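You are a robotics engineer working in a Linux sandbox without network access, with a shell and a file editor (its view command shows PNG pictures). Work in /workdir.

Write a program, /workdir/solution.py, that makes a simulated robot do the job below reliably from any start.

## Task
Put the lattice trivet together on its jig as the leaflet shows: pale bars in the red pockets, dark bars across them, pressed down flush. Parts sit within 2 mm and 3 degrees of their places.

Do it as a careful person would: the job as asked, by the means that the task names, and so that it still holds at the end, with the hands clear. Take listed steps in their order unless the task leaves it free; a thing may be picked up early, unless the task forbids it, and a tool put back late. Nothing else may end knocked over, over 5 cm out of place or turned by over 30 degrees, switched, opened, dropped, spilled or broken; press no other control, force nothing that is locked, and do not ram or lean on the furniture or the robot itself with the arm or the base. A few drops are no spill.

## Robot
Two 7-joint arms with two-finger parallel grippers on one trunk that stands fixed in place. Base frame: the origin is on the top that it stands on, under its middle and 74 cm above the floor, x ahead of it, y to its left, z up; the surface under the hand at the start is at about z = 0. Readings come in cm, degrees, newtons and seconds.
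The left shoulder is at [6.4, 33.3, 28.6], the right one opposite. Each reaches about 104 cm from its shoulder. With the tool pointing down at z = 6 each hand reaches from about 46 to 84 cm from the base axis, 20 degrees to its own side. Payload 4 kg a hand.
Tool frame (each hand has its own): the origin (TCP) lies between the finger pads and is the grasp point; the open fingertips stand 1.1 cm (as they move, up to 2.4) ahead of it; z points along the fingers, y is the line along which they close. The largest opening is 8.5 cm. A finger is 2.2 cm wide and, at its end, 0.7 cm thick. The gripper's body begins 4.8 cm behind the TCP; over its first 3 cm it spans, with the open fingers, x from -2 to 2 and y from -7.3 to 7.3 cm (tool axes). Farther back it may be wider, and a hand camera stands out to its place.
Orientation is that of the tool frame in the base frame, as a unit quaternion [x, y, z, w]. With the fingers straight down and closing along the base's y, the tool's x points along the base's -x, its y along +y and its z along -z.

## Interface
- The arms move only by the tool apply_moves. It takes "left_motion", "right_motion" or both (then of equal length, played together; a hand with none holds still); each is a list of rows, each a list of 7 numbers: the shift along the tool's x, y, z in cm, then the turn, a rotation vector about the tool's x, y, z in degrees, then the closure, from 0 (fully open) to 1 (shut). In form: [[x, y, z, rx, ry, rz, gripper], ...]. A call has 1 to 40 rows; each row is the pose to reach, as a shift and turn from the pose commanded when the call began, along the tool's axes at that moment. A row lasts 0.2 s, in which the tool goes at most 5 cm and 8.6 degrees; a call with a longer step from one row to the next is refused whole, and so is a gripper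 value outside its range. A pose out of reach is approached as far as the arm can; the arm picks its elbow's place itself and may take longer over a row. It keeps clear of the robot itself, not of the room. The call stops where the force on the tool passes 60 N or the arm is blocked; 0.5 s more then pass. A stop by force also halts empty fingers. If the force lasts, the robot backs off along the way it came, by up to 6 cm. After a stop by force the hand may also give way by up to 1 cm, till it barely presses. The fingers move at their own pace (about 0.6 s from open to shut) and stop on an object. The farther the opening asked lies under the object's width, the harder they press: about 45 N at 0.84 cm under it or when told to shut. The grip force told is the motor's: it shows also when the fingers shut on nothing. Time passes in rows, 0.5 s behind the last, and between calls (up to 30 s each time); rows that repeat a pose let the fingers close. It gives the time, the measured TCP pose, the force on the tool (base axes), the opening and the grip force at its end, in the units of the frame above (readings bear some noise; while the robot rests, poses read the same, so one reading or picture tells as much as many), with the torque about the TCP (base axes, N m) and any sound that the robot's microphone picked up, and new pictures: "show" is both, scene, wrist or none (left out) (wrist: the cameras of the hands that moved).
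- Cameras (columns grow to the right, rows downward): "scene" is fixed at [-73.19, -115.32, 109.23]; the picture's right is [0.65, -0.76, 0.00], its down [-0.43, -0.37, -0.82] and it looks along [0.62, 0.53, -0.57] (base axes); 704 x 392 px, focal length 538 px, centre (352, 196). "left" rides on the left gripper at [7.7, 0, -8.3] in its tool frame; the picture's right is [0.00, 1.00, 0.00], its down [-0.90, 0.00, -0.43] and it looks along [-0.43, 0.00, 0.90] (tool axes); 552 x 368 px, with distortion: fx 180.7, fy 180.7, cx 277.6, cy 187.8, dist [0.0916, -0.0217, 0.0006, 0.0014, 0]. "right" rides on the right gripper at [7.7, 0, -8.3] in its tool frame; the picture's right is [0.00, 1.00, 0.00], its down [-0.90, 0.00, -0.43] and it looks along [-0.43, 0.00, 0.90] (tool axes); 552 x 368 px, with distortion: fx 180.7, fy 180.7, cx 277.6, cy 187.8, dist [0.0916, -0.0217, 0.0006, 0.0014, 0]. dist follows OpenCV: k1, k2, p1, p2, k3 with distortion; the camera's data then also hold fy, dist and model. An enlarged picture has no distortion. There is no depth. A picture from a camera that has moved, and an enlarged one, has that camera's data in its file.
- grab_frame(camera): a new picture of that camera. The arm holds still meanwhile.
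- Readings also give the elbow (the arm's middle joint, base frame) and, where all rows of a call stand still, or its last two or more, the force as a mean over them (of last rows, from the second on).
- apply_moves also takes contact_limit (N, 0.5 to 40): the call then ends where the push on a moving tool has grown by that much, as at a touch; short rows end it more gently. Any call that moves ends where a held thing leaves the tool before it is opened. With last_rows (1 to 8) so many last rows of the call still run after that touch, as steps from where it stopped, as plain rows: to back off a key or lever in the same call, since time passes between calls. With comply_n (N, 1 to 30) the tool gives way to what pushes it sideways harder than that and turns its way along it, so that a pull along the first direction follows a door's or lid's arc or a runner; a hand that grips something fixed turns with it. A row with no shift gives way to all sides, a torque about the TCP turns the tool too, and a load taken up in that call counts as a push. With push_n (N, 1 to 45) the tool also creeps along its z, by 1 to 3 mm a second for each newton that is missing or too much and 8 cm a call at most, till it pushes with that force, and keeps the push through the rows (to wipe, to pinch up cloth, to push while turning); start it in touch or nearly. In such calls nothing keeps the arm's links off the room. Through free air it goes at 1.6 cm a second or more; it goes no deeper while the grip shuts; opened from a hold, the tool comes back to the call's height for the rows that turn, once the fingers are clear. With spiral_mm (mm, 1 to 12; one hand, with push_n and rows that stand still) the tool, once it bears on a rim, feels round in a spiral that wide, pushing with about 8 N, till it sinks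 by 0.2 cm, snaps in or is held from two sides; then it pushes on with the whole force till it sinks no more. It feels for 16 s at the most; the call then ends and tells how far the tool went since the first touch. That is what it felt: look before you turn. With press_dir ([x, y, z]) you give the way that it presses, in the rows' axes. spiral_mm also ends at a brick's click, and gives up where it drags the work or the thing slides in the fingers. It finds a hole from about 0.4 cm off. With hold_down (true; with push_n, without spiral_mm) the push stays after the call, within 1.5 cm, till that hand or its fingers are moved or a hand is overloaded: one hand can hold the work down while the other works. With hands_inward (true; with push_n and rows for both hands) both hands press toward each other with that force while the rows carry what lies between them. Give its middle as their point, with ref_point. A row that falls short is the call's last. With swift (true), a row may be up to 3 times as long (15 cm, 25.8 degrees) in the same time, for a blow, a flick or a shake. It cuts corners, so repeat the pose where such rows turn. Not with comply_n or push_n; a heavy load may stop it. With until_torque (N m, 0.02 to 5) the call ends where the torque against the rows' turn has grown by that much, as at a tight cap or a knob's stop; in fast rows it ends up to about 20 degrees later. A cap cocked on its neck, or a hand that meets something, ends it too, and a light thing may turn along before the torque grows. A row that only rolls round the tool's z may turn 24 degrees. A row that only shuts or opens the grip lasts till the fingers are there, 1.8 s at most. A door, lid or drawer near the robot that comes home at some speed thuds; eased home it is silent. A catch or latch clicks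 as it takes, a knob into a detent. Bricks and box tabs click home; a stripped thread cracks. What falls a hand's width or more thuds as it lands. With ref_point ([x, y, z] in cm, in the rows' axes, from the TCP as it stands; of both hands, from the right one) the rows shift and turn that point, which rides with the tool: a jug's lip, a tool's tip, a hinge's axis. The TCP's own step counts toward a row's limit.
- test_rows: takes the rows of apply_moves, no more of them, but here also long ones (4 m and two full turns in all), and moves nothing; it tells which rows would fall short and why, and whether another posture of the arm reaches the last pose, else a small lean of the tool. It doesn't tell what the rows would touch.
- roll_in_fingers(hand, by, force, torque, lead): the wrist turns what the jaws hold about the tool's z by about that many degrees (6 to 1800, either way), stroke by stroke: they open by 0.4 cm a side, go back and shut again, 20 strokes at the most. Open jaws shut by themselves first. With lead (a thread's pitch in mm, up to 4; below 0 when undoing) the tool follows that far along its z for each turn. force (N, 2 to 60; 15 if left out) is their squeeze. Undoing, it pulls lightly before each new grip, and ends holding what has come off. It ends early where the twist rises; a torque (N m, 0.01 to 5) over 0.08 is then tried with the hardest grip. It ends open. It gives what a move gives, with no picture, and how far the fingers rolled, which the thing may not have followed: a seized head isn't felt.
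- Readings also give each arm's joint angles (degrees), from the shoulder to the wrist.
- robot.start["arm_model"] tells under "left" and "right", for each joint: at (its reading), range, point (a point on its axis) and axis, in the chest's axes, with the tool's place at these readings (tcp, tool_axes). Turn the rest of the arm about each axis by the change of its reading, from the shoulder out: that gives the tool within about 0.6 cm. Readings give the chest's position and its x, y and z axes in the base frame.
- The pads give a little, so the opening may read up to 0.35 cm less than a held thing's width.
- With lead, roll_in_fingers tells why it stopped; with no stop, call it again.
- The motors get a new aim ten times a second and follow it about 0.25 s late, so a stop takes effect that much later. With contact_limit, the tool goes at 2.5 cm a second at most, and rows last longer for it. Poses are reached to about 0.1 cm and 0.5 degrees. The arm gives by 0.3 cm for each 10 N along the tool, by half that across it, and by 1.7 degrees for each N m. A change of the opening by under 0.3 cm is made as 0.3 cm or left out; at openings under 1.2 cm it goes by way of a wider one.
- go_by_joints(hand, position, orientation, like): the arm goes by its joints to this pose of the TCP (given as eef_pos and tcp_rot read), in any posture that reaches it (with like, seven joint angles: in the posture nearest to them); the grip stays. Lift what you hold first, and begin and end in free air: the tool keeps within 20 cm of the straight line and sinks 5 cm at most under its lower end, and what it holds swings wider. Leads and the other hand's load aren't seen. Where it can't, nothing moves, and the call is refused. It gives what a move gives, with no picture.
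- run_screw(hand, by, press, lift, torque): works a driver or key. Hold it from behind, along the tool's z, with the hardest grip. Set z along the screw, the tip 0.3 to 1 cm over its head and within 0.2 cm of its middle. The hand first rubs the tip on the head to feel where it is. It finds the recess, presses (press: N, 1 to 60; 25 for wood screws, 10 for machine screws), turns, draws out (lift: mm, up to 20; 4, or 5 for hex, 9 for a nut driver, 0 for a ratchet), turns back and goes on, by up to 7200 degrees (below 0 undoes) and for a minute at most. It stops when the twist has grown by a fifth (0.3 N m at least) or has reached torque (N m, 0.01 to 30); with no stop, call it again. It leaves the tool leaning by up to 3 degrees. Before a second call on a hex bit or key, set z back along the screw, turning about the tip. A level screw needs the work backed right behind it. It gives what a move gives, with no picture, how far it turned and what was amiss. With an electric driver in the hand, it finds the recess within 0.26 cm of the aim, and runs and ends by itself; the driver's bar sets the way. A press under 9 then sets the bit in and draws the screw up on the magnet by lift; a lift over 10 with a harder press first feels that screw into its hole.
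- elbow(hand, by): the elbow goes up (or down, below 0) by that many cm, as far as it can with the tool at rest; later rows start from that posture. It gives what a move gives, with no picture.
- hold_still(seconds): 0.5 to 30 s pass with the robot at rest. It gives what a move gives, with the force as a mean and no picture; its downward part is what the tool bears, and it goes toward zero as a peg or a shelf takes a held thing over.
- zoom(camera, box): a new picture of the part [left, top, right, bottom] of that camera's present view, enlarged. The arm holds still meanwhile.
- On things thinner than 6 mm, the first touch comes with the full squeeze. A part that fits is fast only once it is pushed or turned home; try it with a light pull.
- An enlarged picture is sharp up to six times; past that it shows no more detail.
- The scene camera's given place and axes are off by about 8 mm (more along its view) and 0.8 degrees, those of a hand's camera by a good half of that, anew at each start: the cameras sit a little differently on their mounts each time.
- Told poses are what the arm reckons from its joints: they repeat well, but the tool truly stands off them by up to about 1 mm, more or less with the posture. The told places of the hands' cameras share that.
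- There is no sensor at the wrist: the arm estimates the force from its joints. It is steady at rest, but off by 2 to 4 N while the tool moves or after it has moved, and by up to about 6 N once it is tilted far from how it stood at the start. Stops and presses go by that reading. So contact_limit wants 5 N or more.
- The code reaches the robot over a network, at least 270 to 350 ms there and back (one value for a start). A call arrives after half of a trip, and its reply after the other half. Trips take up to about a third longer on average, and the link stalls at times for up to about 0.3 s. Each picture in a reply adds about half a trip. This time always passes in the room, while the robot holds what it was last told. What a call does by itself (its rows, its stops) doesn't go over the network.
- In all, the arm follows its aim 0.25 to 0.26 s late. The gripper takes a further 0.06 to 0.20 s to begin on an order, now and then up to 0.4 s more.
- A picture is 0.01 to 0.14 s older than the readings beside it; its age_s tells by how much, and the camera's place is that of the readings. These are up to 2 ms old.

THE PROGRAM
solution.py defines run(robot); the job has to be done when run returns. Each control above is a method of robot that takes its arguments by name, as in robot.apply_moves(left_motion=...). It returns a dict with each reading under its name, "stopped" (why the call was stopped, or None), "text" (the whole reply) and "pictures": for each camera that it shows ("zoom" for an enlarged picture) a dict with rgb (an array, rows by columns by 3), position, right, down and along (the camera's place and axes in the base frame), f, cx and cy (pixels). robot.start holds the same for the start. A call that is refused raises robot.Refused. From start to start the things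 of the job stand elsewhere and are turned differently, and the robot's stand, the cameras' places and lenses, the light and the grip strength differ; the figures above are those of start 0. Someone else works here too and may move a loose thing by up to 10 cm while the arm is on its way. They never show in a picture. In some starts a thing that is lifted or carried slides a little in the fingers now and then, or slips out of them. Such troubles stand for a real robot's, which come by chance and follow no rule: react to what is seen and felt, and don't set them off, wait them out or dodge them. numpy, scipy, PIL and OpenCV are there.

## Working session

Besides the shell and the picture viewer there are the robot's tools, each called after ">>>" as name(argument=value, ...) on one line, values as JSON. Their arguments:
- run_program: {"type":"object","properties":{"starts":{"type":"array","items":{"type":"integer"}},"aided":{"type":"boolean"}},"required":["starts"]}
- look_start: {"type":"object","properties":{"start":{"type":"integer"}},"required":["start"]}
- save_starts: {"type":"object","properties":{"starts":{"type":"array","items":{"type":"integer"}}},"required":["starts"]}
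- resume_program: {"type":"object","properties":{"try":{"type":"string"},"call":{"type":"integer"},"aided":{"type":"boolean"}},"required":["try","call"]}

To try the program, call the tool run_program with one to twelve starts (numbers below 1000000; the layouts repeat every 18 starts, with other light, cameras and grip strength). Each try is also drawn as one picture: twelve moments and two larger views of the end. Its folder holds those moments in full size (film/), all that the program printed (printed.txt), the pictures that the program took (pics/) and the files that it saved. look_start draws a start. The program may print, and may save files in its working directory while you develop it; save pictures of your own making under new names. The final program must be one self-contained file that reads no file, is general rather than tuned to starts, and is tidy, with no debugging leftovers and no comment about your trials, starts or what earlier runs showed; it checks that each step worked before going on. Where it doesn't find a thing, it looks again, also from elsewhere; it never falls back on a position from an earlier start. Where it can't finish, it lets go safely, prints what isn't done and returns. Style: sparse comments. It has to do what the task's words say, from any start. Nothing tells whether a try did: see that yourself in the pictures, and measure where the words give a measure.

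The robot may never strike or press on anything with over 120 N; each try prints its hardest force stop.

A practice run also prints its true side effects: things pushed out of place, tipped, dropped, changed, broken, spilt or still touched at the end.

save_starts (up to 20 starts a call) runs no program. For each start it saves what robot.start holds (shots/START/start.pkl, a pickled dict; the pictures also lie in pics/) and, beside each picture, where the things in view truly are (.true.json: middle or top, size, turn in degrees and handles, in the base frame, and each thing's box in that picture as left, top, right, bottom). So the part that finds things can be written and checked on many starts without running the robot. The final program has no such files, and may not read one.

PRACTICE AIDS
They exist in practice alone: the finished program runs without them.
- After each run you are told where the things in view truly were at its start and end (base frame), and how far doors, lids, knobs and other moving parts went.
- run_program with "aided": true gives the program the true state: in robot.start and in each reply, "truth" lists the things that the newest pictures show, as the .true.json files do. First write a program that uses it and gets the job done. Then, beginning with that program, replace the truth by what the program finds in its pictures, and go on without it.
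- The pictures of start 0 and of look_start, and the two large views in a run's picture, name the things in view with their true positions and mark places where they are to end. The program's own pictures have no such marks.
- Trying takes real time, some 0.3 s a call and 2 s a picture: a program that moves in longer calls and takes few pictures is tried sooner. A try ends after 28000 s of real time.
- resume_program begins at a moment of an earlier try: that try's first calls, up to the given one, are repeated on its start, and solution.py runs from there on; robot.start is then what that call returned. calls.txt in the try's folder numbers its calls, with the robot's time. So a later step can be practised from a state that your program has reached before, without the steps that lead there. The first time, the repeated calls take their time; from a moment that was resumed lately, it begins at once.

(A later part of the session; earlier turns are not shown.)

View /workdir/runs/002_start1/pics/000_scene.png

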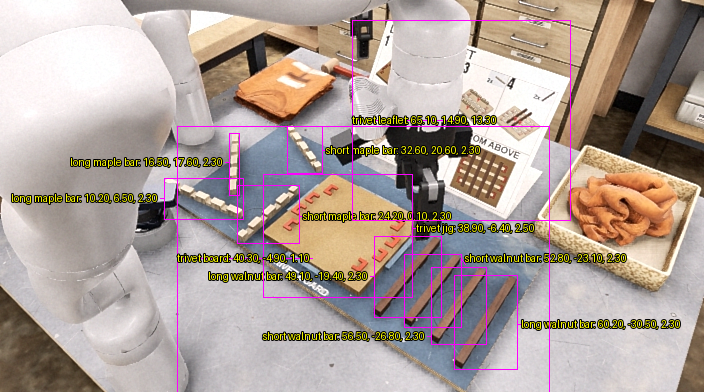

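```bash
cd /workdir; mkdir -p dev; cat > dev/overview.py <<'E'
import json,pickle,numpy as np,cv2
for s in range(18):
    d=pickle.load(open(f'shots/{s}/start.pkl','rb'))
    th={}
    t=json.load(open(f'shots/{s}/pics/000_scene.true.json'))['things']
    print('==',s,'L',d['left_eef_pos'],d['left_tcp_rot'],'R',d['right_eef_pos'],d['right_tcp_rot'],'cam',d['pictures']['scene']['position'],d['pictures']['scene']['f'],d['pictures']['scene']['rgb'].shape,d['pictures']['left']['f'],d['pictures']['left']['rgb'].shape, d['chest position'])
    for o in t:
        print('   ',o['name'],o.get('centre'),o.get('size'),o.get('yaw'),o.get('tilt'))
for k in range(3):
    ims=[cv2.imread(f'shots/{s}/pics/000_scene.png') for s in range(6*k,6*k+6)]
    ims=[cv2.resize(i,(704,392)) for i in ims]
    cv2.imwrite(f'dev/ov{k}.png',np.vstack([np.hstack(ims[2*i:2*i+2]) for i in range(3)]))
E
python3 dev/overview.py
```

```text
== 0 L [36.95, -6.94, 36.33] [0.001, 1.0, 0.0, 0.0] R [46.87, -59.88, 28.4] [0.0, 1.0, 0.0, 0.001] cam [ -73.19 -115.32  109.23] 538.5 (392, 704, 3) 180.7 (368, 552, 3) [0.0, 0.02, 28.58]
    short maple bar [22.7, 2.0, 2.3] [17.2, 1.4, 1.8] -90.0 0
    long maple bar [15.8, 10.7, 2.3] [20.4, 1.4, 1.8] 97.0 0
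    long maple bar [34.6, 6.0, 2.3] [20.4, 1.4, 1.8] -103.0 0
    short maple bar [27.9, 2.0, 2.3] [17.2, 1.4, 1.8] -90.0 0
    short walnut bar [26.0, -43.7, 2.3] [17.2, 1.4, 1.8] 0.0 180
    long walnut bar [26.0, -38.5, 2.3] [20.4, 1.4, 1.8] 0.0 180
    long walnut bar [26.0, -54.1, 2.3] [20.4, 1.4, 1.8] 0.0 180
    short walnut bar [26.0, -48.9, 2.3] [17.2, 1.4, 1.8] 0.0 180
    orange t-shirt [65.0, -64.8, 4.3] None None None
    plywood crate [65.0, -64.0, 2.8] [29.0, 24.0, 5.5] 180.0 0
    trivet jig [28.0, -22.0, 2.5] [23.6, 22.0, 2.1] -90.0 0
    trivet board [30.0, -22.0, 1.1] [70.0, 34.0, 2.2] -90.0 0
    trivet leaflet [63.9, -25.9, 13.3] [42.0, 19.3, 26.5] -97.0 0
== 1 L [44.44, 11.91, 32.76] [-0.001, 1.0, 0.0, 0.0] R [44.64, -31.04, 32.05] [0.0, 1.0, 0.001, 0.0] cam [ 31.2  -73.57  74.52] 495.0 (392, 704, 3) 180.7 (368, 552, 3) [-0.01, 0.01, 28.59]
    short maple bar [24.2, 0.1, 2.3] [17.2, 1.4, 1.8] 48.0 0
    long maple bar [10.2, 6.5, 2.3] [20.4, 1.4, 1.8] 143.0 0
    long maple bar [16.5, 17.6, 2.3] [20.4, 1.4, 1.8] 90.0 0
    short maple bar [32.6, 20.6, 2.3] [17.2, 1.4, 1.8] 110.0 0
    short walnut bar [52.8, -23.1, 2.3] [17.2, 1.4, 1.8] 45.0 180
    long walnut bar [49.1, -19.4, 2.3] [20.4, 1.4, 1.8] 45.0 180
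    long walnut bar [60.2, -30.5, 2.3] [20.4, 1.4, 1.8] 45.0 180
    short walnut bar [56.5, -26.8, 2.3] [17.2, 1.4, 1.8] 45.0 180
    trivet leaflet [65.1, 14.9, 13.3] [42.0, 19.3, 26.5] -46.0 0
    trivet jig [38.9, -6.4, 2.5] [23.6, 22.0, 2.1] -45.0 0
    trivet board [40.3, -4.9, 1.1] [70.0, 34.0, 2.2] -45.0 0
== 2 L [46.0, -0.53, 36.28] [0.0, 1.0, 0.001, -0.001] R [41.01, -47.45, 35.56] [0.001, 1.0, 0.0, 0.0] cam [-15.7   29.1   80.19] 426.0 (392, 704, 3) 180.7 (368, 552, 3) [0.01, -0.0, 28.58]
    short maple bar [22.7, 2.0, 2.3] [17.2, 1.4, 1.8] -90.0 0
    long maple bar [17.5, 2.0, 2.3] [20.4, 1.4, 1.8] -90.0 0
    long maple bar [41.0, 6.1, 2.3] [20.4, 1.4, 1.8] 18.0 0
    short maple bar [27.9, 2.0, 2.3] [17.2, 1.4, 1.8] -90.0 0
    short walnut bar [26.0, -43.7, 2.3] [17.2, 1.4, 1.8] 0.0 180
    long walnut bar [26.0, -38.5, 2.3] [20.4, 1.4, 1.8] 0.0 180
    long walnut bar [26.0, -54.1, 2.3] [20.4, 1.4, 1.8] 0.0 180
    short walnut bar [26.0, -48.9, 2.3] [17.2, 1.4, 1.8] 0.0 180
    trivet leaflet [59.8, -24.6, 13.3] [42.0, 19.3, 26.5] -89.0 0
    orange t-shirt [65.0, -64.8, 4.3] None None None
    folded orange t-shirt [60.2, 23.0, 3.1] [21.5, 24.4, 2.1] 91.0 0
    trivet jig [28.0, -22.0, 2.5] [23.6, 22.0, 2.1] -90.0 0
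    trivet board [30.0, -22.0, 1.1] [70.0, 34.0, 2.2] -90.0 0
    folded orange t-shirt [59.3, 23.7, 1.0] [21.5, 24.4, 2.1] 89.0 0
    plywood crate [65.0, -64.0, 2.8] [29.0, 24.0, 5.5] 180.0 0
== 3 L [53.79, -7.7, 29.67] [0.0, 1.0, 0.0, 0.0] R [48.38, -58.39, 27.61] [0.0, 1.0, 0.0, 0.0] cam [-7.75 29.12 81.29] 424.3 (392, 704, 3) 180.7 (368, 552, 3) [0.01, 0.01, 28.58]
    short maple bar [27.7, 2.0, 2.3] [17.2, 1.4, 1.8] -90.0 0
    long maple bar [22.5, 2.0, 2.3] [20.4, 1.4, 1.8] -90.0 0
    long maple bar [35.4, 5.0, 2.3] [20.4, 1.4, 1.8] 72.0 0
    short maple bar [46.6, 6.0, 2.3] [17.2, 1.4, 1.8] 83.0 0
    short walnut bar [31.0, -43.7, 2.3] [17.2, 1.4, 1.8] 0.0 180
    long walnut bar [31.0, -38.5, 2.3] [20.4, 1.4, 1.8] 0.0 180
    long walnut bar [31.0, -54.1, 2.3] [20.4, 1.4, 1.8] 0.0 180
    short walnut bar [31.0, -48.9, 2.3] [17.2, 1.4, 1.8] 0.0 180
    trivet leaflet [66.0, -26.7, 13.3] [42.0, 19.3, 26.5] -88.0 0
    orange t-shirt [70.0, -64.8, 4.3] None None None
    plywood crate [70.0, -64.0, 2.8] [29.0, 24.0, 5.5] 180.0 0
    trivet jig [33.0, -22.0, 2.5] [23.6, 22.0, 2.1] -90.0 0
    trivet board [35.0, -22.0, 1.1] [70.0, 34.0, 2.2] -90.0 0
    folded orange t-shirt [65.2, 23.0, 3.1] [21.5, 24.4, 2.1] 91.0 0
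    folded orange t-shirt [64.3, 23.7, 1.0] [21.5, 24.4, 2.1] 89.0 0
== 4 L [35.63, 12.05, 36.0] [0.0, 1.0, 0.0, 0.0] R [40.45, -21.83, 35.49] [0.0, 1.0, 0.0, 0.0] cam [-30.29  18.14  82.1 ] 415.3 (392, 704, 3) 180.7 (368, 552, 3) [0.0, 0.0, 28.57]
    short maple bar [14.6, 10.4, 2.3] [17.2, 1.4, 1.8] -45.0 0
    long maple bar [4.5, 13.5, 2.3] [20.4, 1.4, 1.8] 139.0 0
    long maple bar [21.1, 23.8, 2.3] [20.4, 1.4, 1.8] 102.0 0
    short maple bar [18.3, 14.1, 2.3] [17.2, 1.4, 1.8] -45.0 0
    short walnut bar [49.3, -19.6, 2.3] [17.2, 1.4, 1.8] 45.0 180
    long walnut bar [45.6, -15.9, 2.3] [20.4, 1.4, 1.8] 45.0 180
    long walnut bar [56.6, -26.9, 2.3] [20.4, 1.4, 1.8] 45.0 180
    short walnut bar [53.0, -23.3, 2.3] [17.2, 1.4, 1.8] 45.0 180
    trivet jig [35.4, -2.8, 2.5] [23.6, 22.0, 2.1] -45.0 0
    trivet board [36.8, -1.4, 1.1] [70.0, 34.0, 2.2] -45.0 0
    trivet leaflet [60.0, 22.0, 13.3] [42.0, 19.3, 26.5] -47.0 0
== 5 L [43.37, 15.27, 28.76] [0.0, 1.0, 0.0, 0.0] R [50.77, -29.26, 25.52] [0.001, 1.0, -0.001, 0.0] cam [-24.08  24.89  73.12] 441.1 (392, 704, 3) 180.7 (368, 552, 3) [0.01, 0.01, 28.58]
    short maple bar [14.6, 10.4, 2.3] [17.2, 1.4, 1.8] -45.0 0
    long maple bar [11.0, 6.7, 2.3] [20.4, 1.4, 1.8] -45.0 0
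    long maple bar [24.7, 20.2, 2.3] [20.4, 1.4, 1.8] 98.0 0
    short maple bar [18.3, 14.1, 2.3] [17.2, 1.4, 1.8] -45.0 0
    short walnut bar [49.3, -19.6, 2.3] [17.2, 1.4, 1.8] 45.0 180
    long walnut bar [45.6, -15.9, 2.3] [20.4, 1.4, 1.8] 45.0 180
    long walnut bar [56.6, -26.9, 2.3] [20.4, 1.4, 1.8] 45.0 180
    short walnut bar [53.0, -23.3, 2.3] [17.2, 1.4, 1.8] 45.0 180
    trivet leaflet [57.0, 26.5, 13.3] [42.0, 19.3, 26.5] -49.0 0
    trivet jig [35.4, -2.8, 2.5] [23.6, 22.0, 2.1] -45.0 0
    trivet board [36.8, -1.4, 1.1] [70.0, 34.0, 2.2] -45.0 0
== 6 L [43.21, 15.74, 32.35] [-0.001, 1.0, 0.0, 0.0] R [47.59, -26.15, 34.8] [0.0, 1.0, -0.001, 0.0] cam [-19.42  16.83  90.89] 438.2 (392, 704, 3) 180.7 (368, 552, 3) [-0.01, 0.01, 28.58]
    short maple bar [14.6, 10.4, 2.3] [17.2, 1.4, 1.8] -45.0 0
    long maple bar [11.0, 6.7, 2.3] [20.4, 1.4, 1.8] -45.0 0
    long maple bar [22.8, 26.9, 2.3] [20.4, 1.4, 1.8] -58.0 0
    short maple bar [18.3, 14.1, 2.3] [17.2, 1.4, 1.8] -45.0 0
    short walnut bar [49.3, -19.6, 2.3] [17.2, 1.4, 1.8] 45.0 180
    long walnut bar [45.6, -15.9, 2.3] [20.4, 1.4, 1.8] 45.0 180
    long walnut bar [56.6, -26.9, 2.3] [20.4, 1.4, 1.8] 45.0 180
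    short walnut bar [53.0, -23.3, 2.3] [17.2, 1.4, 1.8] 45.0 180
    trivet leaflet [57.6, 18.2, 13.3] [42.0, 19.3, 26.5] -44.0 0
    trivet jig [35.4, -2.8, 2.5] [23.6, 22.0, 2.1] -45.0 0
    trivet board [36.8, -1.4, 1.1] [70.0, 34.0, 2.2] -45.0 0
== 7 L [36.65, 8.51, 32.89] [0.0, 1.0, 0.0, 0.0] R [47.19, -26.99, 35.69] [0.0, 1.0, 0.001, 0.0] cam [-34.31  18.96  68.36] 440.3 (392, 704, 3) 180.7 (368, 552, 3) [0.01, -0.01, 28.6]
    short maple bar [14.6, 10.4, 2.3] [17.2, 1.4, 1.8] -45.0 0
    long maple bar [11.0, 6.7, 2.3] [20.4, 1.4, 1.8] -45.0 0
    long maple bar [26.6, 22.9, 2.3] [20.4, 1.4, 1.8] 150.0 0
    short maple bar [18.3, 14.1, 2.3] [17.2, 1.4, 1.8] -45.0 0
    short walnut bar [49.3, -19.6, 2.3] [17.2, 1.4, 1.8] 45.0 180
    long walnut bar [45.6, -15.9, 2.3] [20.4, 1.4, 1.8] 45.0 180
    long walnut bar [56.6, -26.9, 2.3] [20.4, 1.4, 1.8] 45.0 180
    short walnut bar [53.0, -23.3, 2.3] [17.2, 1.4, 1.8] 45.0 180
    trivet jig [35.4, -2.8, 2.5] [23.6, 22.0, 2.1] -45.0 0
    trivet board [36.8, -1.4, 1.1] [70.0, 34.0, 2.2] -45.0 0
    trivet leaflet [60.4, 23.3, 13.3] [42.0, 19.3, 26.5] -42.0 0
== 8 L [36.67, 8.44, 34.37] [0.0, 1.0, -0.001, 0.001] R [49.09, -23.37, 25.88] [0.0, 1.0, 0.0, 0.001] cam [-44.32  20.34 105.41] 538.5 (392, 704, 3) 180.7 (368, 552, 3) [-0.0, -0.01, 28.57]
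    short maple bar [17.3, 11.8, 2.3] [17.2, 1.4, 1.8] -40.0 0
    long maple bar [16.6, -9.7, 0.9] [20.4, 1.4, 1.8] 145.0 0
    long maple bar [22.0, 17.8, 2.3] [20.4, 1.4, 1.8] -45.0 0
    short maple bar [29.0, 23.9, 2.3] [17.2, 1.4, 1.8] 98.0 0
    short walnut bar [49.3, -19.6, 2.3] [17.2, 1.4, 1.8] 45.0 180
    long walnut bar [45.6, -15.9, 2.3] [20.4, 1.4, 1.8] 45.0 180
    long walnut bar [56.6, -26.9, 2.3] [20.4, 1.4, 1.8] 45.0 180
    short walnut bar [53.0, -23.3, 2.3] [17.2, 1.4, 1.8] 45.0 180
    trivet jig [35.4, -2.8, 2.5] [23.6, 22.0, 2.1] -45.0 0
    trivet board [36.8, -1.4, 1.1] [70.0, 34.0, 2.2] -45.0 0
    trivet leaflet [63.1, 21.5, 13.3] [42.0, 19.3, 26.5] -54.0 0
== 9 L [43.7, 14.4, 29.32] [0.0, 1.0, -0.001, 0.001] R [47.26, -26.94, 28.61] [0.001, 1.0, 0.0, 0.001] cam [-63.3   11.44  92.6 ] 538.5 (392, 704, 3) 180.7 (368, 552, 3) [0.02, -0.01, 28.59]
    short maple bar [13.1, 13.7, 2.3] [17.2, 1.4, 1.8] -70.0 0
    long maple bar [7.4, 4.4, 2.3] [20.4, 1.4, 1.8] 127.0 0
    long maple bar [19.9, 17.4, 2.3] [20.4, 1.4, 1.8] 139.0 0
    short maple bar [24.7, 23.2, 2.3] [17.2, 1.4, 1.8] 123.0 0
    short walnut bar [49.3, -19.6, 2.3] [17.2, 1.4, 1.8] 45.0 180
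    long walnut bar [45.6, -15.9, 2.3] [20.4, 1.4, 1.8] 45.0 180
    long walnut bar [56.6, -26.9, 2.3] [20.4, 1.4, 1.8] 45.0 180
    short walnut bar [53.0, -23.3, 2.3] [17.2, 1.4, 1.8] 45.0 180
    trivet leaflet [52.4, 25.1, 13.3] [42.0, 19.3, 26.5] -41.0 0
    trivet jig [35.4, -2.8, 2.5] [23.6, 22.0, 2.1] -45.0 0
    trivet board [36.8, -1.4, 1.1] [70.0, 34.0, 2.2] -45.0 0
== 10 L [45.73, -5.07, 36.36] [-0.003, 1.0, -0.002, -0.002] R [36.53, -50.95, 35.28] [0.0, 1.0, 0.0, 0.0] cam [ 15.7  -89.99  71.65] 414.3 (392, 704, 3) 180.7 (368, 552, 3) [0.01, -0.0, 28.57]
    short maple bar [22.7, 2.0, 2.3] [17.2, 1.4, 1.8] -90.0 0
    long maple bar [9.8, 5.2, 0.7] [20.4, 1.4, 1.8] -87.0 90
    long maple bar [33.1, 2.0, 2.3] [20.4, 1.4, 1.8] -90.0 0
    short maple bar [39.1, 3.3, 2.3] [17.2, 1.4, 1.8] -101.0 0
    short walnut bar [26.0, -43.7, 2.3] [17.2, 1.4, 1.8] 0.0 180
    long walnut bar [26.0, -38.5, 2.3] [20.4, 1.4, 1.8] 0.0 180
    long walnut bar [26.0, -54.1, 2.3] [20.4, 1.4, 1.8] 0.0 180
    short walnut bar [26.0, -48.9, 2.3] [17.2, 1.4, 1.8] 0.0 180
    trivet leaflet [61.0, -21.5, 13.3] [42.0, 19.3, 26.5] -85.0 0
    trivet jig [28.0, -22.0, 2.5] [23.6, 22.0, 2.1] -90.0 0
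    trivet board [30.0, -22.0, 1.1] [70.0, 34.0, 2.2] -90.0 0
    orange t-shirt [65.0, -64.8, 4.3] None None None
== 11 L [43.45, 15.18, 32.4] [0.0, 1.0, -0.001, -0.001] R [42.12, -18.5, 33.96] [0.0, 1.0, 0.001, 0.001] cam [-41.05   7.36  68.36] 487.9 (392, 704, 3) 180.7 (368, 552, 3) [-0.0, 0.01, 28.58]
    short maple bar [10.7, 15.1, 2.3] [17.2, 1.4, 1.8] -45.0 0
    long maple bar [11.0, 6.7, 2.3] [20.4, 1.4, 1.8] -45.0 0
    long maple bar [21.6, 22.3, 2.3] [20.4, 1.4, 1.8] 166.0 0
    short maple bar [18.3, 14.1, 2.3] [17.2, 1.4, 1.8] -45.0 0
    short walnut bar [49.3, -19.6, 2.3] [17.2, 1.4, 1.8] 45.0 180
    long walnut bar [45.6, -15.9, 2.3] [20.4, 1.4, 1.8] 45.0 180
    long walnut bar [56.6, -26.9, 2.3] [20.4, 1.4, 1.8] 45.0 180
    short walnut bar [53.0, -23.3, 2.3] [17.2, 1.4, 1.8] 45.0 180
    trivet leaflet [61.8, 22.3, 13.3] [42.0, 19.3, 26.5] -37.0 0
    trivet jig [35.4, -2.8, 2.5] [23.6, 22.0, 2.1] -45.0 0
    trivet board [36.8, -1.4, 1.1] [70.0, 34.0, 2.2] -45.0 0
== 12 L [42.17, 18.31, 29.02] [0.0, 1.0, -0.001, 0.0] R [38.59, -25.07, 35.27] [0.0, 1.0, 0.0, 0.0] cam [ 38.3  -70.93  71.8 ] 438.7 (392, 704, 3) 180.7 (368, 552, 3) [0.01, -0.0, 28.59]
    short maple bar [21.5, 26.7, 2.3] [17.2, 1.4, 1.8] -23.0 0
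    long maple bar [18.0, -8.9, 0.9] [20.4, 1.4, 1.8] -44.0 0
    long maple bar [19.4, 7.1, 2.3] [20.4, 1.4, 1.8] 25.0 0
    short maple bar [11.4, 13.8, 2.3] [17.2, 1.4, 1.8] 73.0 0
    short walnut bar [49.3, -19.6, 2.3] [17.2, 1.4, 1.8] 45.0 180
    long walnut bar [45.6, -15.9, 2.3] [20.4, 1.4, 1.8] 45.0 180
    long walnut bar [56.6, -26.9, 2.3] [20.4, 1.4, 1.8] 45.0 180
    short walnut bar [53.0, -23.3, 2.3] [17.2, 1.4, 1.8] 45.0 180
    trivet leaflet [61.8, 18.0, 13.3] [42.0, 19.3, 26.5] -50.0 0
    trivet jig [35.4, -2.8, 2.5] [23.6, 22.0, 2.1] -45.0 0
    trivet board [36.8, -1.4, 1.1] [70.0, 34.0, 2.2] -45.0 0
== 13 L [42.51, 17.47, 31.89] [0.001, 1.0, 0.0, 0.001] R [46.33, -28.31, 35.68] [0.002, 1.0, 0.002, -0.001] cam [-20.46  18.45  82.28] 390.2 (392, 704, 3) 180.7 (368, 552, 3) [0.01, -0.01, 28.57]
    short maple bar [14.6, 10.4, 2.3] [17.2, 1.4, 1.8] -45.0 0
    long maple bar [7.3, 8.6, 2.3] [20.4, 1.4, 1.8] 152.0 0
    long maple bar [26.4, 25.7, 2.3] [20.4, 1.4, 1.8] 36.0 0
    short maple bar [18.3, 14.1, 2.3] [17.2, 1.4, 1.8] -45.0 0
    short walnut bar [49.3, -19.6, 2.3] [17.2, 1.4, 1.8] 45.0 180
    long walnut bar [45.6, -15.9, 2.3] [20.4, 1.4, 1.8] 45.0 180
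    long walnut bar [56.6, -26.9, 2.3] [20.4, 1.4, 1.8] 45.0 180
    short walnut bar [53.0, -23.3, 2.3] [17.2, 1.4, 1.8] 45.0 180
    trivet leaflet [63.3, 18.7, 13.3] [42.0, 19.3, 26.5] -55.0 0
    trivet jig [35.4, -2.8, 2.5] [23.6, 22.0, 2.1] -45.0 0
    trivet board [36.8, -1.4, 1.1] [70.0, 34.0, 2.2] -45.0 0
== 14 L [49.2, 23.14, 27.79] [0.0, 1.0, 0.0, 0.0] R [44.05, -13.12, 32.85] [0.001, 1.0, 0.001, -0.002] cam [ 38.8  -72.6   64.93] 459.5 (392, 704, 3) 180.7 (368, 552, 3) [0.01, -0.02, 28.58]
    short maple bar [11.1, 13.9, 2.3] [17.2, 1.4, 1.8] -45.0 0
    long maple bar [3.5, 12.9, 2.3] [20.4, 1.4, 1.8] 150.0 0
    long maple bar [25.2, 28.7, 2.3] [20.4, 1.4, 1.8] 40.0 0
    short maple bar [14.8, 17.6, 2.3] [17.2, 1.4, 1.8] -45.0 0
    short walnut bar [45.8, -16.0, 2.3] [17.2, 1.4, 1.8] 45.0 180
    long walnut bar [42.1, -12.4, 2.3] [20.4, 1.4, 1.8] 45.0 180
    long walnut bar [53.1, -23.4, 2.3] [20.4, 1.4, 1.8] 45.0 180
    short walnut bar [49.4, -19.7, 2.3] [17.2, 1.4, 1.8] 45.0 180
    trivet leaflet [56.0, 24.9, 13.3] [42.0, 19.3, 26.5] -45.0 0
    trivet jig [31.8, 0.7, 2.5] [23.6, 22.0, 2.1] -45.0 0
    trivet board [33.2, 2.1, 1.1] [70.0, 34.0, 2.2] -45.0 0
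== 15 L [43.8, 14.1, 32.66] [0.0, 1.0, 0.0, 0.0] R [48.4, -24.69, 30.91] [0.0, 1.0, 0.0, 0.0] cam [-34.76  15.94  77.3 ] 412.5 (392, 704, 3) 180.7 (368, 552, 3) [0.01, -0.02, 28.59]
    short maple bar [14.6, 10.4, 2.3] [17.2, 1.4, 1.8] -45.0 0
    long maple bar [2.4, 10.3, 2.3] [20.4, 1.4, 1.8] 142.0 0
    long maple bar [22.1, 19.1, 2.3] [20.4, 1.4, 1.8] 141.0 0
    short maple bar [18.3, 14.1, 2.3] [17.2, 1.4, 1.8] -45.0 0
    short walnut bar [49.3, -19.6, 2.3] [17.2, 1.4, 1.8] 45.0 180
    long walnut bar [45.6, -15.9, 2.3] [20.4, 1.4, 1.8] 45.0 180
    long walnut bar [56.6, -26.9, 2.3] [20.4, 1.4, 1.8] 45.0 180
    short walnut bar [53.0, -23.3, 2.3] [17.2, 1.4, 1.8] 45.0 180
    trivet leaflet [53.3, 26.4, 13.3] [42.0, 19.3, 26.5] -46.0 0
    trivet jig [35.4, -2.8, 2.5] [23.6, 22.0, 2.1] -45.0 0
    trivet board [36.8, -1.4, 1.1] [70.0, 34.0, 2.2] -45.0 0
== 16 L [45.07, -9.05, 26.0] [0.0, 1.0, 0.0, 0.0] R [47.3, -50.68, 27.88] [0.001, 1.0, 0.0, -0.001] cam [ 11.44 -14.38 102.82] 378.8 (392, 704, 3) 180.7 (368, 552, 3) [-0.0, -0.0, 28.57]
    short maple bar [27.7, 2.0, 2.3] [17.2, 1.4, 1.8] -90.0 0
    long maple bar [14.9, 7.1, 0.7] [20.4, 1.4, 1.8] -99.0 90
    long maple bar [38.1, 2.0, 2.3] [20.4, 1.4, 1.8] -90.0 0
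    short maple bar [32.9, 2.0, 2.3] [17.2, 1.4, 1.8] -90.0 0
    short walnut bar [31.0, -43.7, 2.3] [17.2, 1.4, 1.8] 0.0 180
    long walnut bar [31.0, -38.5, 2.3] [20.4, 1.4, 1.8] 0.0 180
    long walnut bar [31.0, -54.1, 2.3] [20.4, 1.4, 1.8] 0.0 180
    short walnut bar [31.0, -48.9, 2.3] [17.2, 1.4, 1.8] 0.0 180
    trivet jig [33.0, -22.0, 2.5] [23.6, 22.0, 2.1] -90.0 0
    trivet board [35.0, -22.0, 1.1] [70.0, 34.0, 2.2] -90.0 0
    trivet leaflet [65.4, -27.9, 13.3] [42.0, 19.3, 26.5] -94.0 0
    orange t-shirt [70.0, -64.8, 4.3] None None None
    plywood crate [70.0, -64.0, 2.8] [29.0, 24.0, 5.5] 180.0 0
    folded orange t-shirt [65.2, 23.0, 3.1] [21.5, 24.4, 2.1] 91.0 0
== 17 L [44.19, 12.53, 32.61] [0.0, 1.0, 0.0, -0.001] R [48.72, -24.14, 31.92] [0.0, 1.0, 0.0, 0.001] cam [-34.38  22.22 116.98] 538.5 (392, 704, 3) 180.7 (368, 552, 3) [0.0, 0.02, 28.59]
    short maple bar [14.6, 10.4, 2.3] [17.2, 1.4, 1.8] -45.0 0
    long maple bar [11.0, 6.7, 2.3] [20.4, 1.4, 1.8] -45.0 0
    long maple bar [20.2, 24.0, 2.3] [20.4, 1.4, 1.8] 166.0 0
    short maple bar [18.3, 14.1, 2.3] [17.2, 1.4, 1.8] -45.0 0
    short walnut bar [49.3, -19.6, 2.3] [17.2, 1.4, 1.8] 45.0 180
    long walnut bar [45.6, -15.9, 2.3] [20.4, 1.4, 1.8] 45.0 180
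    long walnut bar [56.6, -26.9, 2.3] [20.4, 1.4, 1.8] 45.0 180
    short walnut bar [53.0, -23.3, 2.3] [17.2, 1.4, 1.8] 45.0 180
    trivet leaflet [63.4, 20.8, 13.3] [42.0, 19.3, 26.5] -59.0 0
    trivet jig [35.4, -2.8, 2.5] [23.6, 22.0, 2.1] -45.0 0
    trivet board [36.8, -1.4, 1.1] [70.0, 34.0, 2.2] -45.0 0
```

View /workdir/dev/ov0.png

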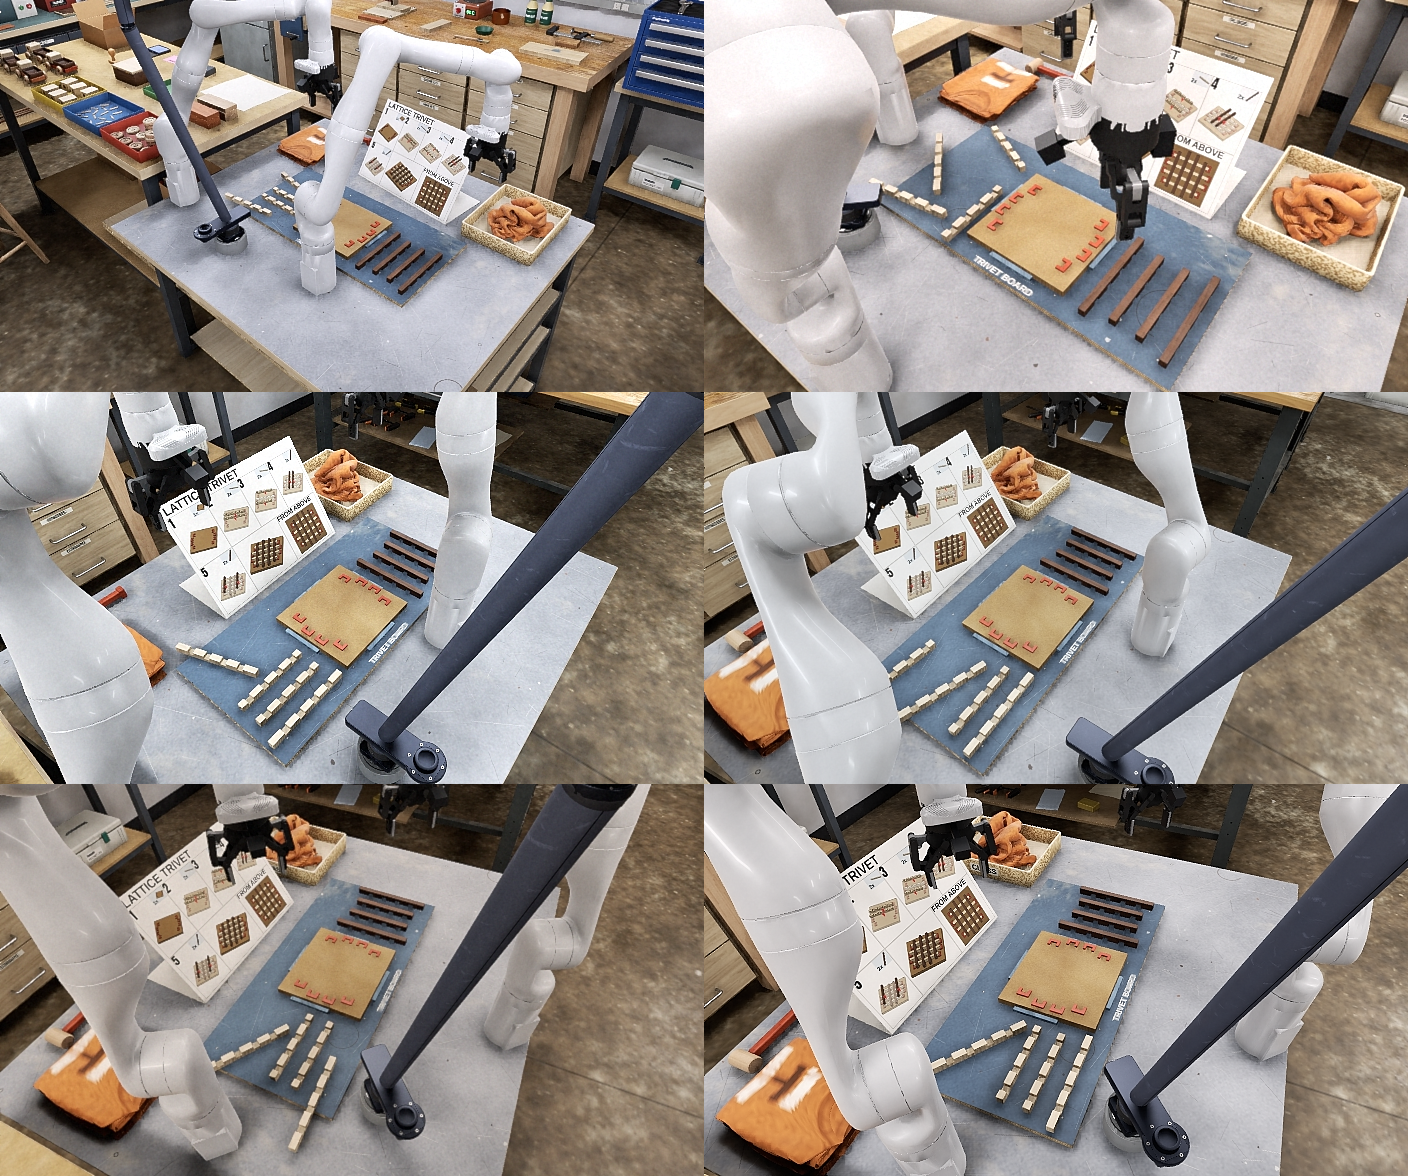

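View /workdir/dev/ov1.png

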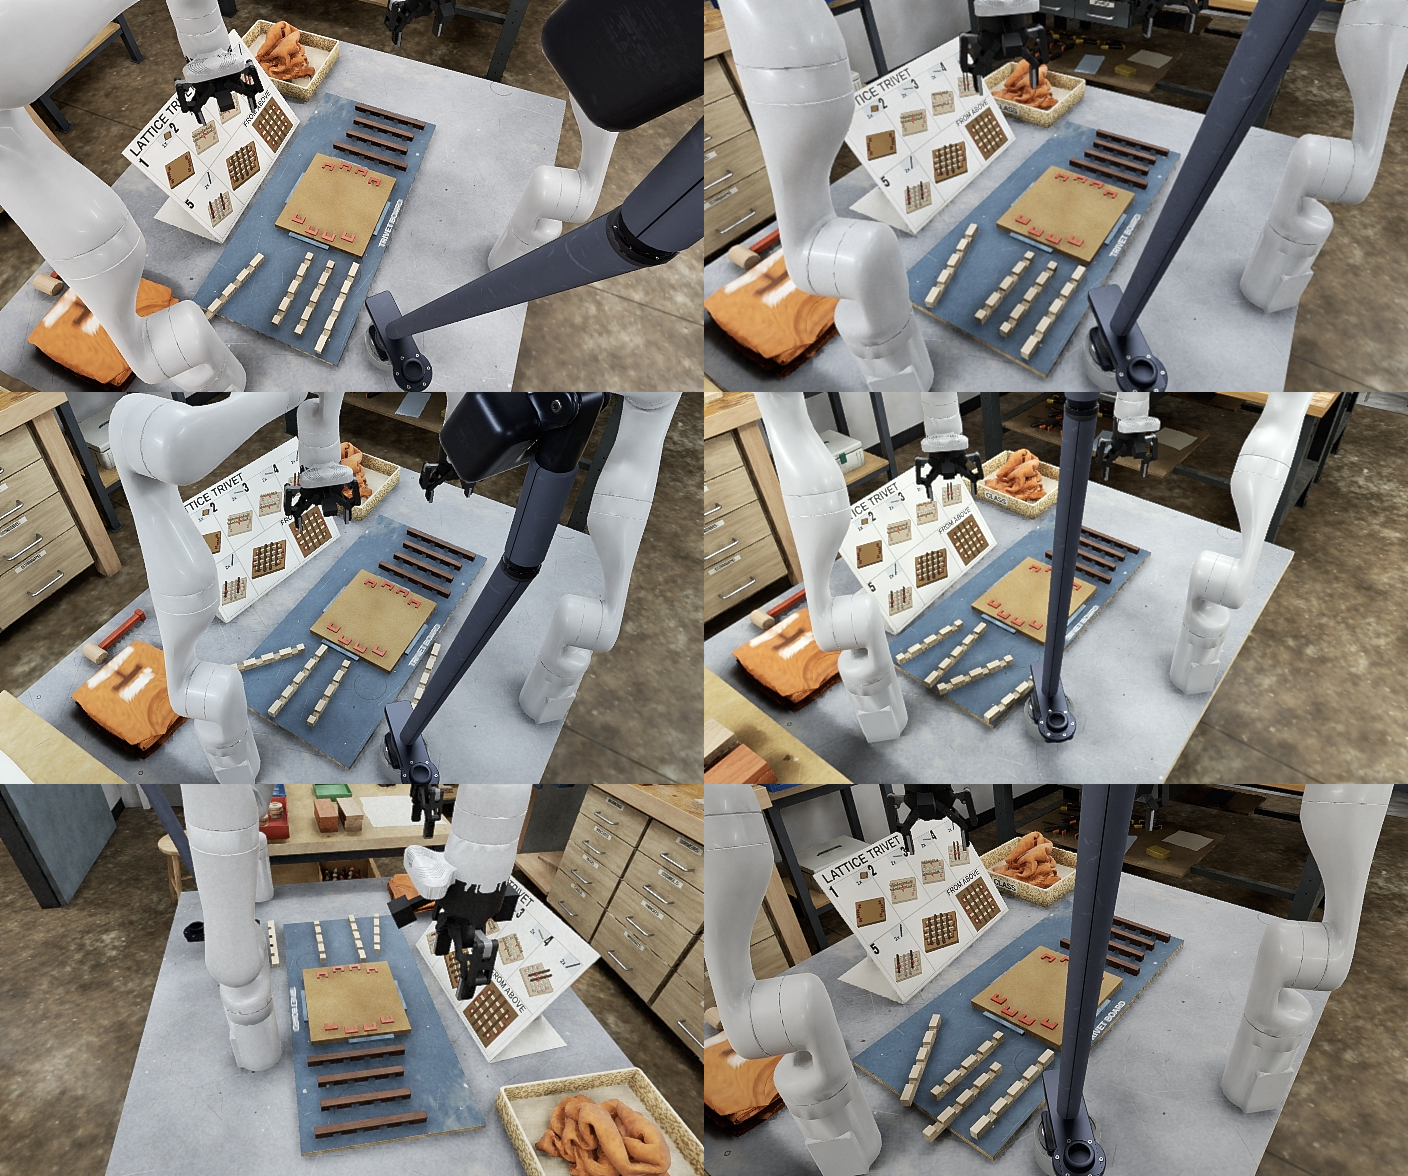

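View /workdir/dev/ov2.png

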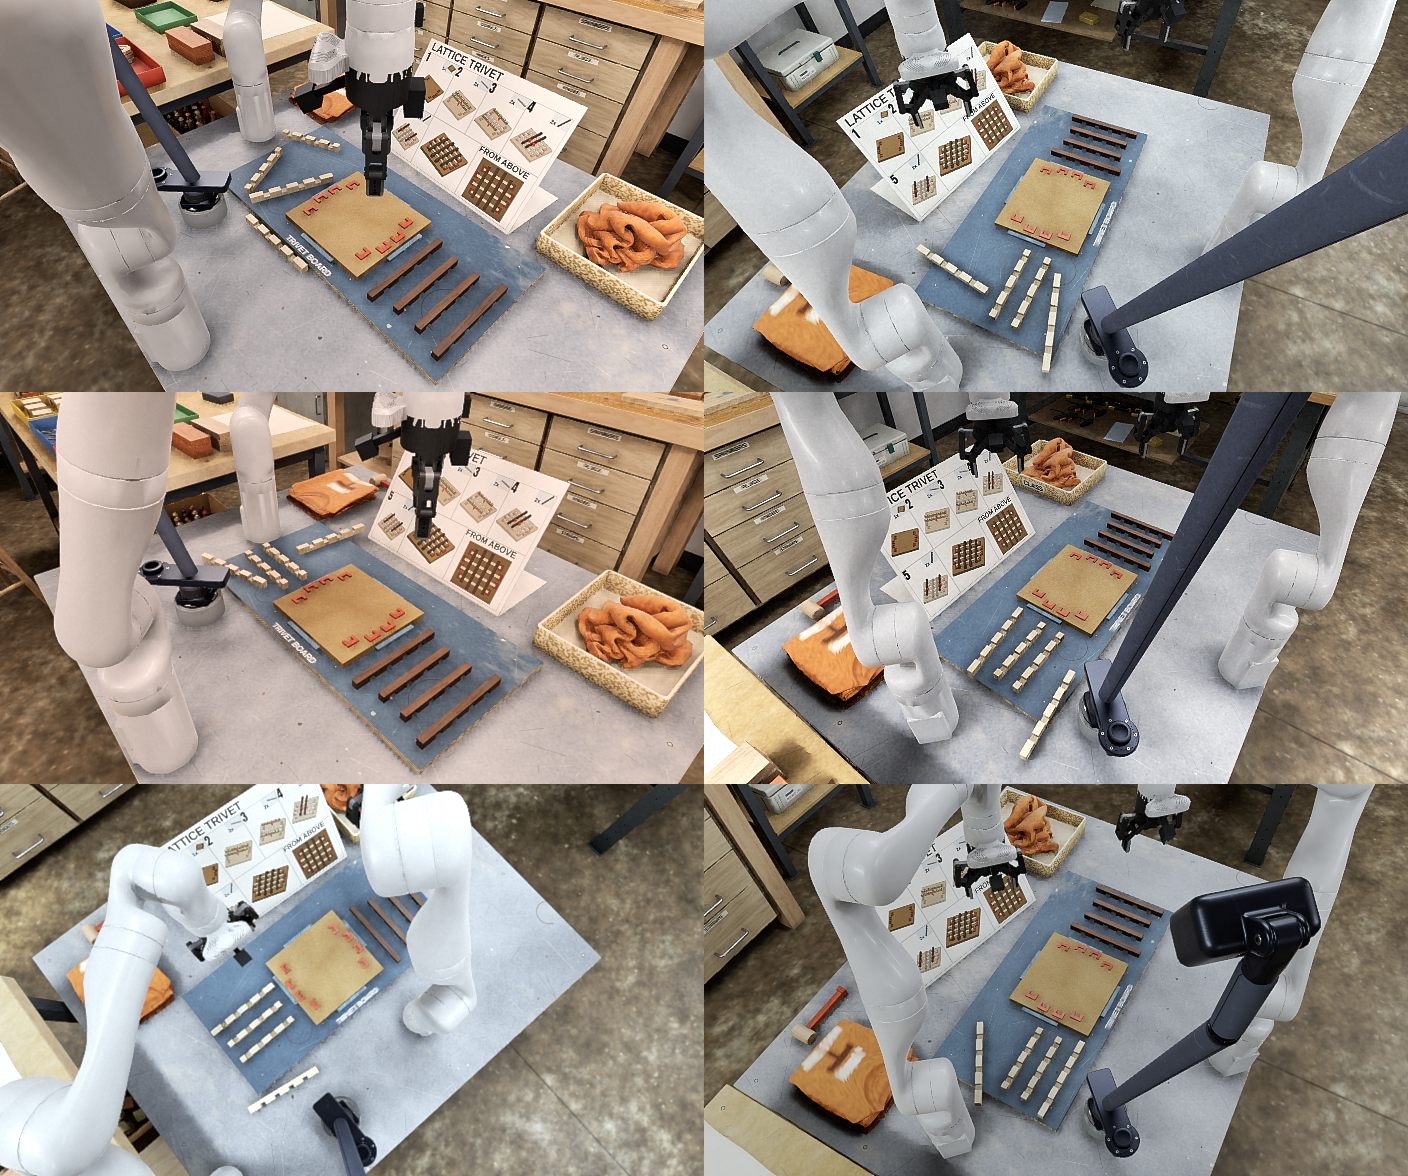

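```bash
cd /workdir; cat > dev/base.py <<'E'
import numpy as np, cv2, math
from scipy.spatial.transform import Rotation as Rot

def down(yaw):
    """Tool straight down, its x along heading yaw (deg)."""
    c,s=math.cos(math.radians(yaw)),math.sin(math.radians(yaw))
    return np.array([[c,s,0],[s,-c,0],[0,0,-1.0]])

class Arm:
    def __init__(s,robot,side):
        s.robot,s.side=robot,side
        s.read(robot.start)
        s.p,s.R=s.mp.copy(),s.mR.copy(); s.g=0
    def read(s,r):
        s.last=r
        s.mp=np.array(r[s.side+'_eef_pos']); s.mR=Rot.from_quat(r[s.side+'_tcp_rot']).as_matrix()
    def rows(s,p,R,g=None,step=4.5,turn=8):
        g=s.g if g is None else g
        d=s.R.T@(np.asarray(p,float)-s.p); w=Rot.from_matrix(s.R.T@R).as_rotvec(degrees=True)
        n=max(1,int(np.ceil(max(np.linalg.norm(d)/step,np.linalg.norm(w)/turn))))
        return [list(d*k/n)+list(w*k/n)+[g] for k in range(1,n+1)]
    def go(s,p,R,g=None,step=4.5,**kw):
        rows=s.rows(p,R,g,step)
        r=s.robot.apply_moves(**{s.side+'_motion':rows},**kw)
        s.read(r); s.p,s.R=np.array(p,float),R; s.g=rows[-1][-1]
        return r
E
cat dev/base.py > solution.py; cat >> solution.py <<'E'
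def run(robot):
    print([m for m in dir(robot) if not m.startswith('_')])
    L,R=Arm(robot,'left'),Arm(robot,'right')
    r=L.go(L.p+[0,10,12],L.R)
    print(r['text'])
    r=robot.zoom(camera='scene',box=[95,30,290,220]); print(r['text'], {k:{a:(b.shape if a=='rgb' else b) for a,b in v.items()} for k,v in r['pictures'].items()})
    r=robot.zoom(camera='scene',box=[110,60,200,150])
    r=robot.zoom(camera='scene',box=[180,40,280,120])
    r=robot.zoom(camera='scene',box=[125,130,225,210])
    r=robot.zoom(camera='scene',box=[200,100,290,180])
    r=R.go([35.4+3,-2.8+3,22],down(225),show='wrist'); print(r['text'])
    r=robot.zoom(camera='right',box=[150,30,400,200]); print(r['text'], {k:{a:(b.shape if a=='rgb' else b) for a,b in v.items()} for k,v in r['pictures'].items()})
    r=R.go([35.4,-2.8,12],down(225),show='both'); print(r['text'])
    r=R.go([35.4+6.4,-2.8-6.4,8],down(225),show='both'); print(r['text'])
    r=robot.zoom(camera='right',box=[180,80,380,240])
    r=R.go([49.3,-19.6,12],down(225),show='both'); print(r['text'])
    print(robot.test_rows(right_motion=[[0,0,5,0,0,0,0],[30,0,5,0,0,0,0],[30,0,5,0,0,170,0]]))
E
```

```text
(no output)
```

>>> run_program(starts=[7])

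```text
start 7: the program ran to its end; ended at 15 s after 13 calls; force stops 0; side effects: none; picture: runs/003_start7/film.png
truly, at the start (base frame, cm): short maple bar middle [14.6, 10.4, 2.3], turned -45.0 degrees; long maple bar middle [11.0, 6.7, 2.3], turned -45.0 degrees; long maple bar middle [26.6, 22.9, 2.3], turned 150.0 degrees; short maple bar middle [18.3, 14.1, 2.3], turned -45.0 degrees; short walnut bar middle [49.3, -19.6, 2.3], turned 45.0 degrees; long walnut bar middle [45.6, -15.9, 2.3], turned 45.0 degrees; long walnut bar middle [56.6, -26.9, 2.3], turned 45.0 degrees; short walnut bar middle [53.0, -23.3, 2.3], turned 45.0 degrees; trivet jig middle [35.4, -2.8, 2.5], turned -45.0 degrees; trivet board middle [36.8, -1.4, 1.1], turned -45.0 degrees; trivet leaflet middle [60.4, 23.3, 13.3], turned -42.0 degrees
truly, at the end (base frame, cm): short maple bar middle [14.6, 10.4, 2.3], turned -45.0 degrees; long maple bar middle [11.0, 6.7, 2.3], turned -45.0 degrees; long maple bar middle [26.6, 22.9, 2.3], turned 150.0 degrees; short maple bar middle [18.3, 14.1, 2.3], turned -45.0 degrees; short walnut bar middle [49.3, -19.6, 2.3], turned 45.0 degrees; long walnut bar middle [45.6, -15.9, 2.3], turned 45.0 degrees; long walnut bar middle [56.6, -26.9, 2.3], turned 45.0 degrees; short walnut bar middle [53.0, -23.3, 2.3], turned 45.0 degrees; trivet jig middle [35.4, -2.8, 2.5], turned -45.0 degrees; trivet board middle [36.8, -1.4, 1.1], turned -45.0 degrees; trivet leaflet middle [60.4, 23.3, 13.3], turned -42.0 degrees; orange t-shirt middle [91.8, -6.9, 4.3], its own corners (two of the hem, then the upper outer ends) [[82.7, -12.8, 0.8], [96.3, 4.8, 1.7], [96.3, -3.0, 0.7], [89.7, -9.6, 0.7]], the middle of its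 top edge [100.5, -2.1, 0.8], 17% lying open
, 'along': array([ 0.3047,  0.3034, -0.9028]), 'f': 413.8, 'cx': 282.0, 'cy': 343.9, 'age_s': 0.032, 'rgb': (372, 552, 3)}}
clock: 9.3
left_eef_pos: [36.65, 18.48, 44.93]
left_tcp_rot: [0.0, 1.0, 0.0, 0.0]
left_contact_force: [-0.1, 1.0, 0.0]
left_ft_torque: [0.03, 0.03, -0.01]
left_opening: 8.52
left_finger_force: 0.0
left_joint angles: [13.2, 4.5, -13.4, 75.9, 1.0, 99.7, 153.7]
left_elbow: [9.19, 32.8, 70.51]
right_eef_pos: [35.37, -2.89, 11.95]
right_tcp_rot: [-0.381, 0.925, 0.0, -0.001]
right_contact_force: [0.3, -2.2, -0.3]
right_ft_torque: [0.25, 0.1, 0.06]
right_opening: 8.52
right_finger_force: 0.1
right_joint angles: [7.6, 44.8, -61.3, 105.7, 46.2, 58.8, 136.5]
right_elbow: [35.11, -30.02, 58.79]
right joints allow a turn about the tool's z of: [360.0, -60.0]
chest position: [0.01, -0.01, 28.6]
chest axes: [[1.0, 0.0, 0.0], [0.0, 1.0, 0.0], [0.0, 0.0, 1.0]]
clock: 11.2
left_eef_pos: [36.64, 18.48, 44.93]
left_tcp_rot: [0.0, 1.0, 0.0, 0.0]
left_contact_force: [0.0, 1.2, 0.0]
left_ft_torque: [0.01, 0.03, -0.02]
left_opening: 8.52
left_finger_force: 0.0
left_joint angles: [13.2, 4.4, -13.3, 75.9, 1.0, 99.7, 153.7]
left_elbow: [9.19, 32.8, 70.51]
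right_eef_pos: [41.81, -9.31, 7.95]
right_tcp_rot: [-0.381, 0.925, 0.001, -0.001]
right_contact_force: [0.0, -1.2, -0.5]
right_ft_torque: [0.09, -0.03, 0.05]
right_opening: 8.52
right_finger_force: 0.1
right_joint angles: [-2.5, 49.6, -58.3, 106.3, 51.4, 55.5, 145.4]
right_elbow: [37.63, -35.2, 56.29]
right joints allow a turn about the tool's z of: [360.0, -40.0]
chest position: [0.01, -0.01, 28.6]
chest axes: [[1.0, 0.0, 0.0], [0.0, 1.0, 0.0], [0.0, 0.0, 1.0]]
clock: 13.7
left_eef_pos: [36.65, 18.46, 44.94]
left_tcp_rot: [0.0, 1.0, 0.0, 0.0]
left_contact_force: [0.0, 1.3, -0.1]
left_ft_torque: [0.0, 0.03, -0.02]
left_opening: 8.52
left_finger_force: 0.0
left_joint angles: [13.2, 4.5, -13.4, 75.9, 1.1, 99.7, 153.6]
left_elbow: [9.19, 32.8, 70.51]
right_eef_pos: [49.34, -19.64, 12.0]
right_tcp_rot: [-0.381, 0.925, 0.001, -0.001]
right_contact_force: [-2.3, -1.7, -1.0]
right_ft_torque: [0.14, -0.36, 0.06]
right_opening: 8.52
right_finger_force: 0.0
right_joint angles: [-19.3, 48.9, -62.4, 99.2, 48.2, 63.3, 165.8]
right_elbow: [35.31, -44.19, 56.7]
right joints allow a turn about the tool's z of: [360.0, -20.0]
chest position: [0.01, -0.01, 28.6]
chest axes: [[1.0, -0.0001, 0.0], [0.0001, 1.0, 0.0], [0.0, 0.0, 1.0]]
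{'stopped': None, 'text': 'every row is in reach', 'every row is in reach': '', 'pictures': {}}
```

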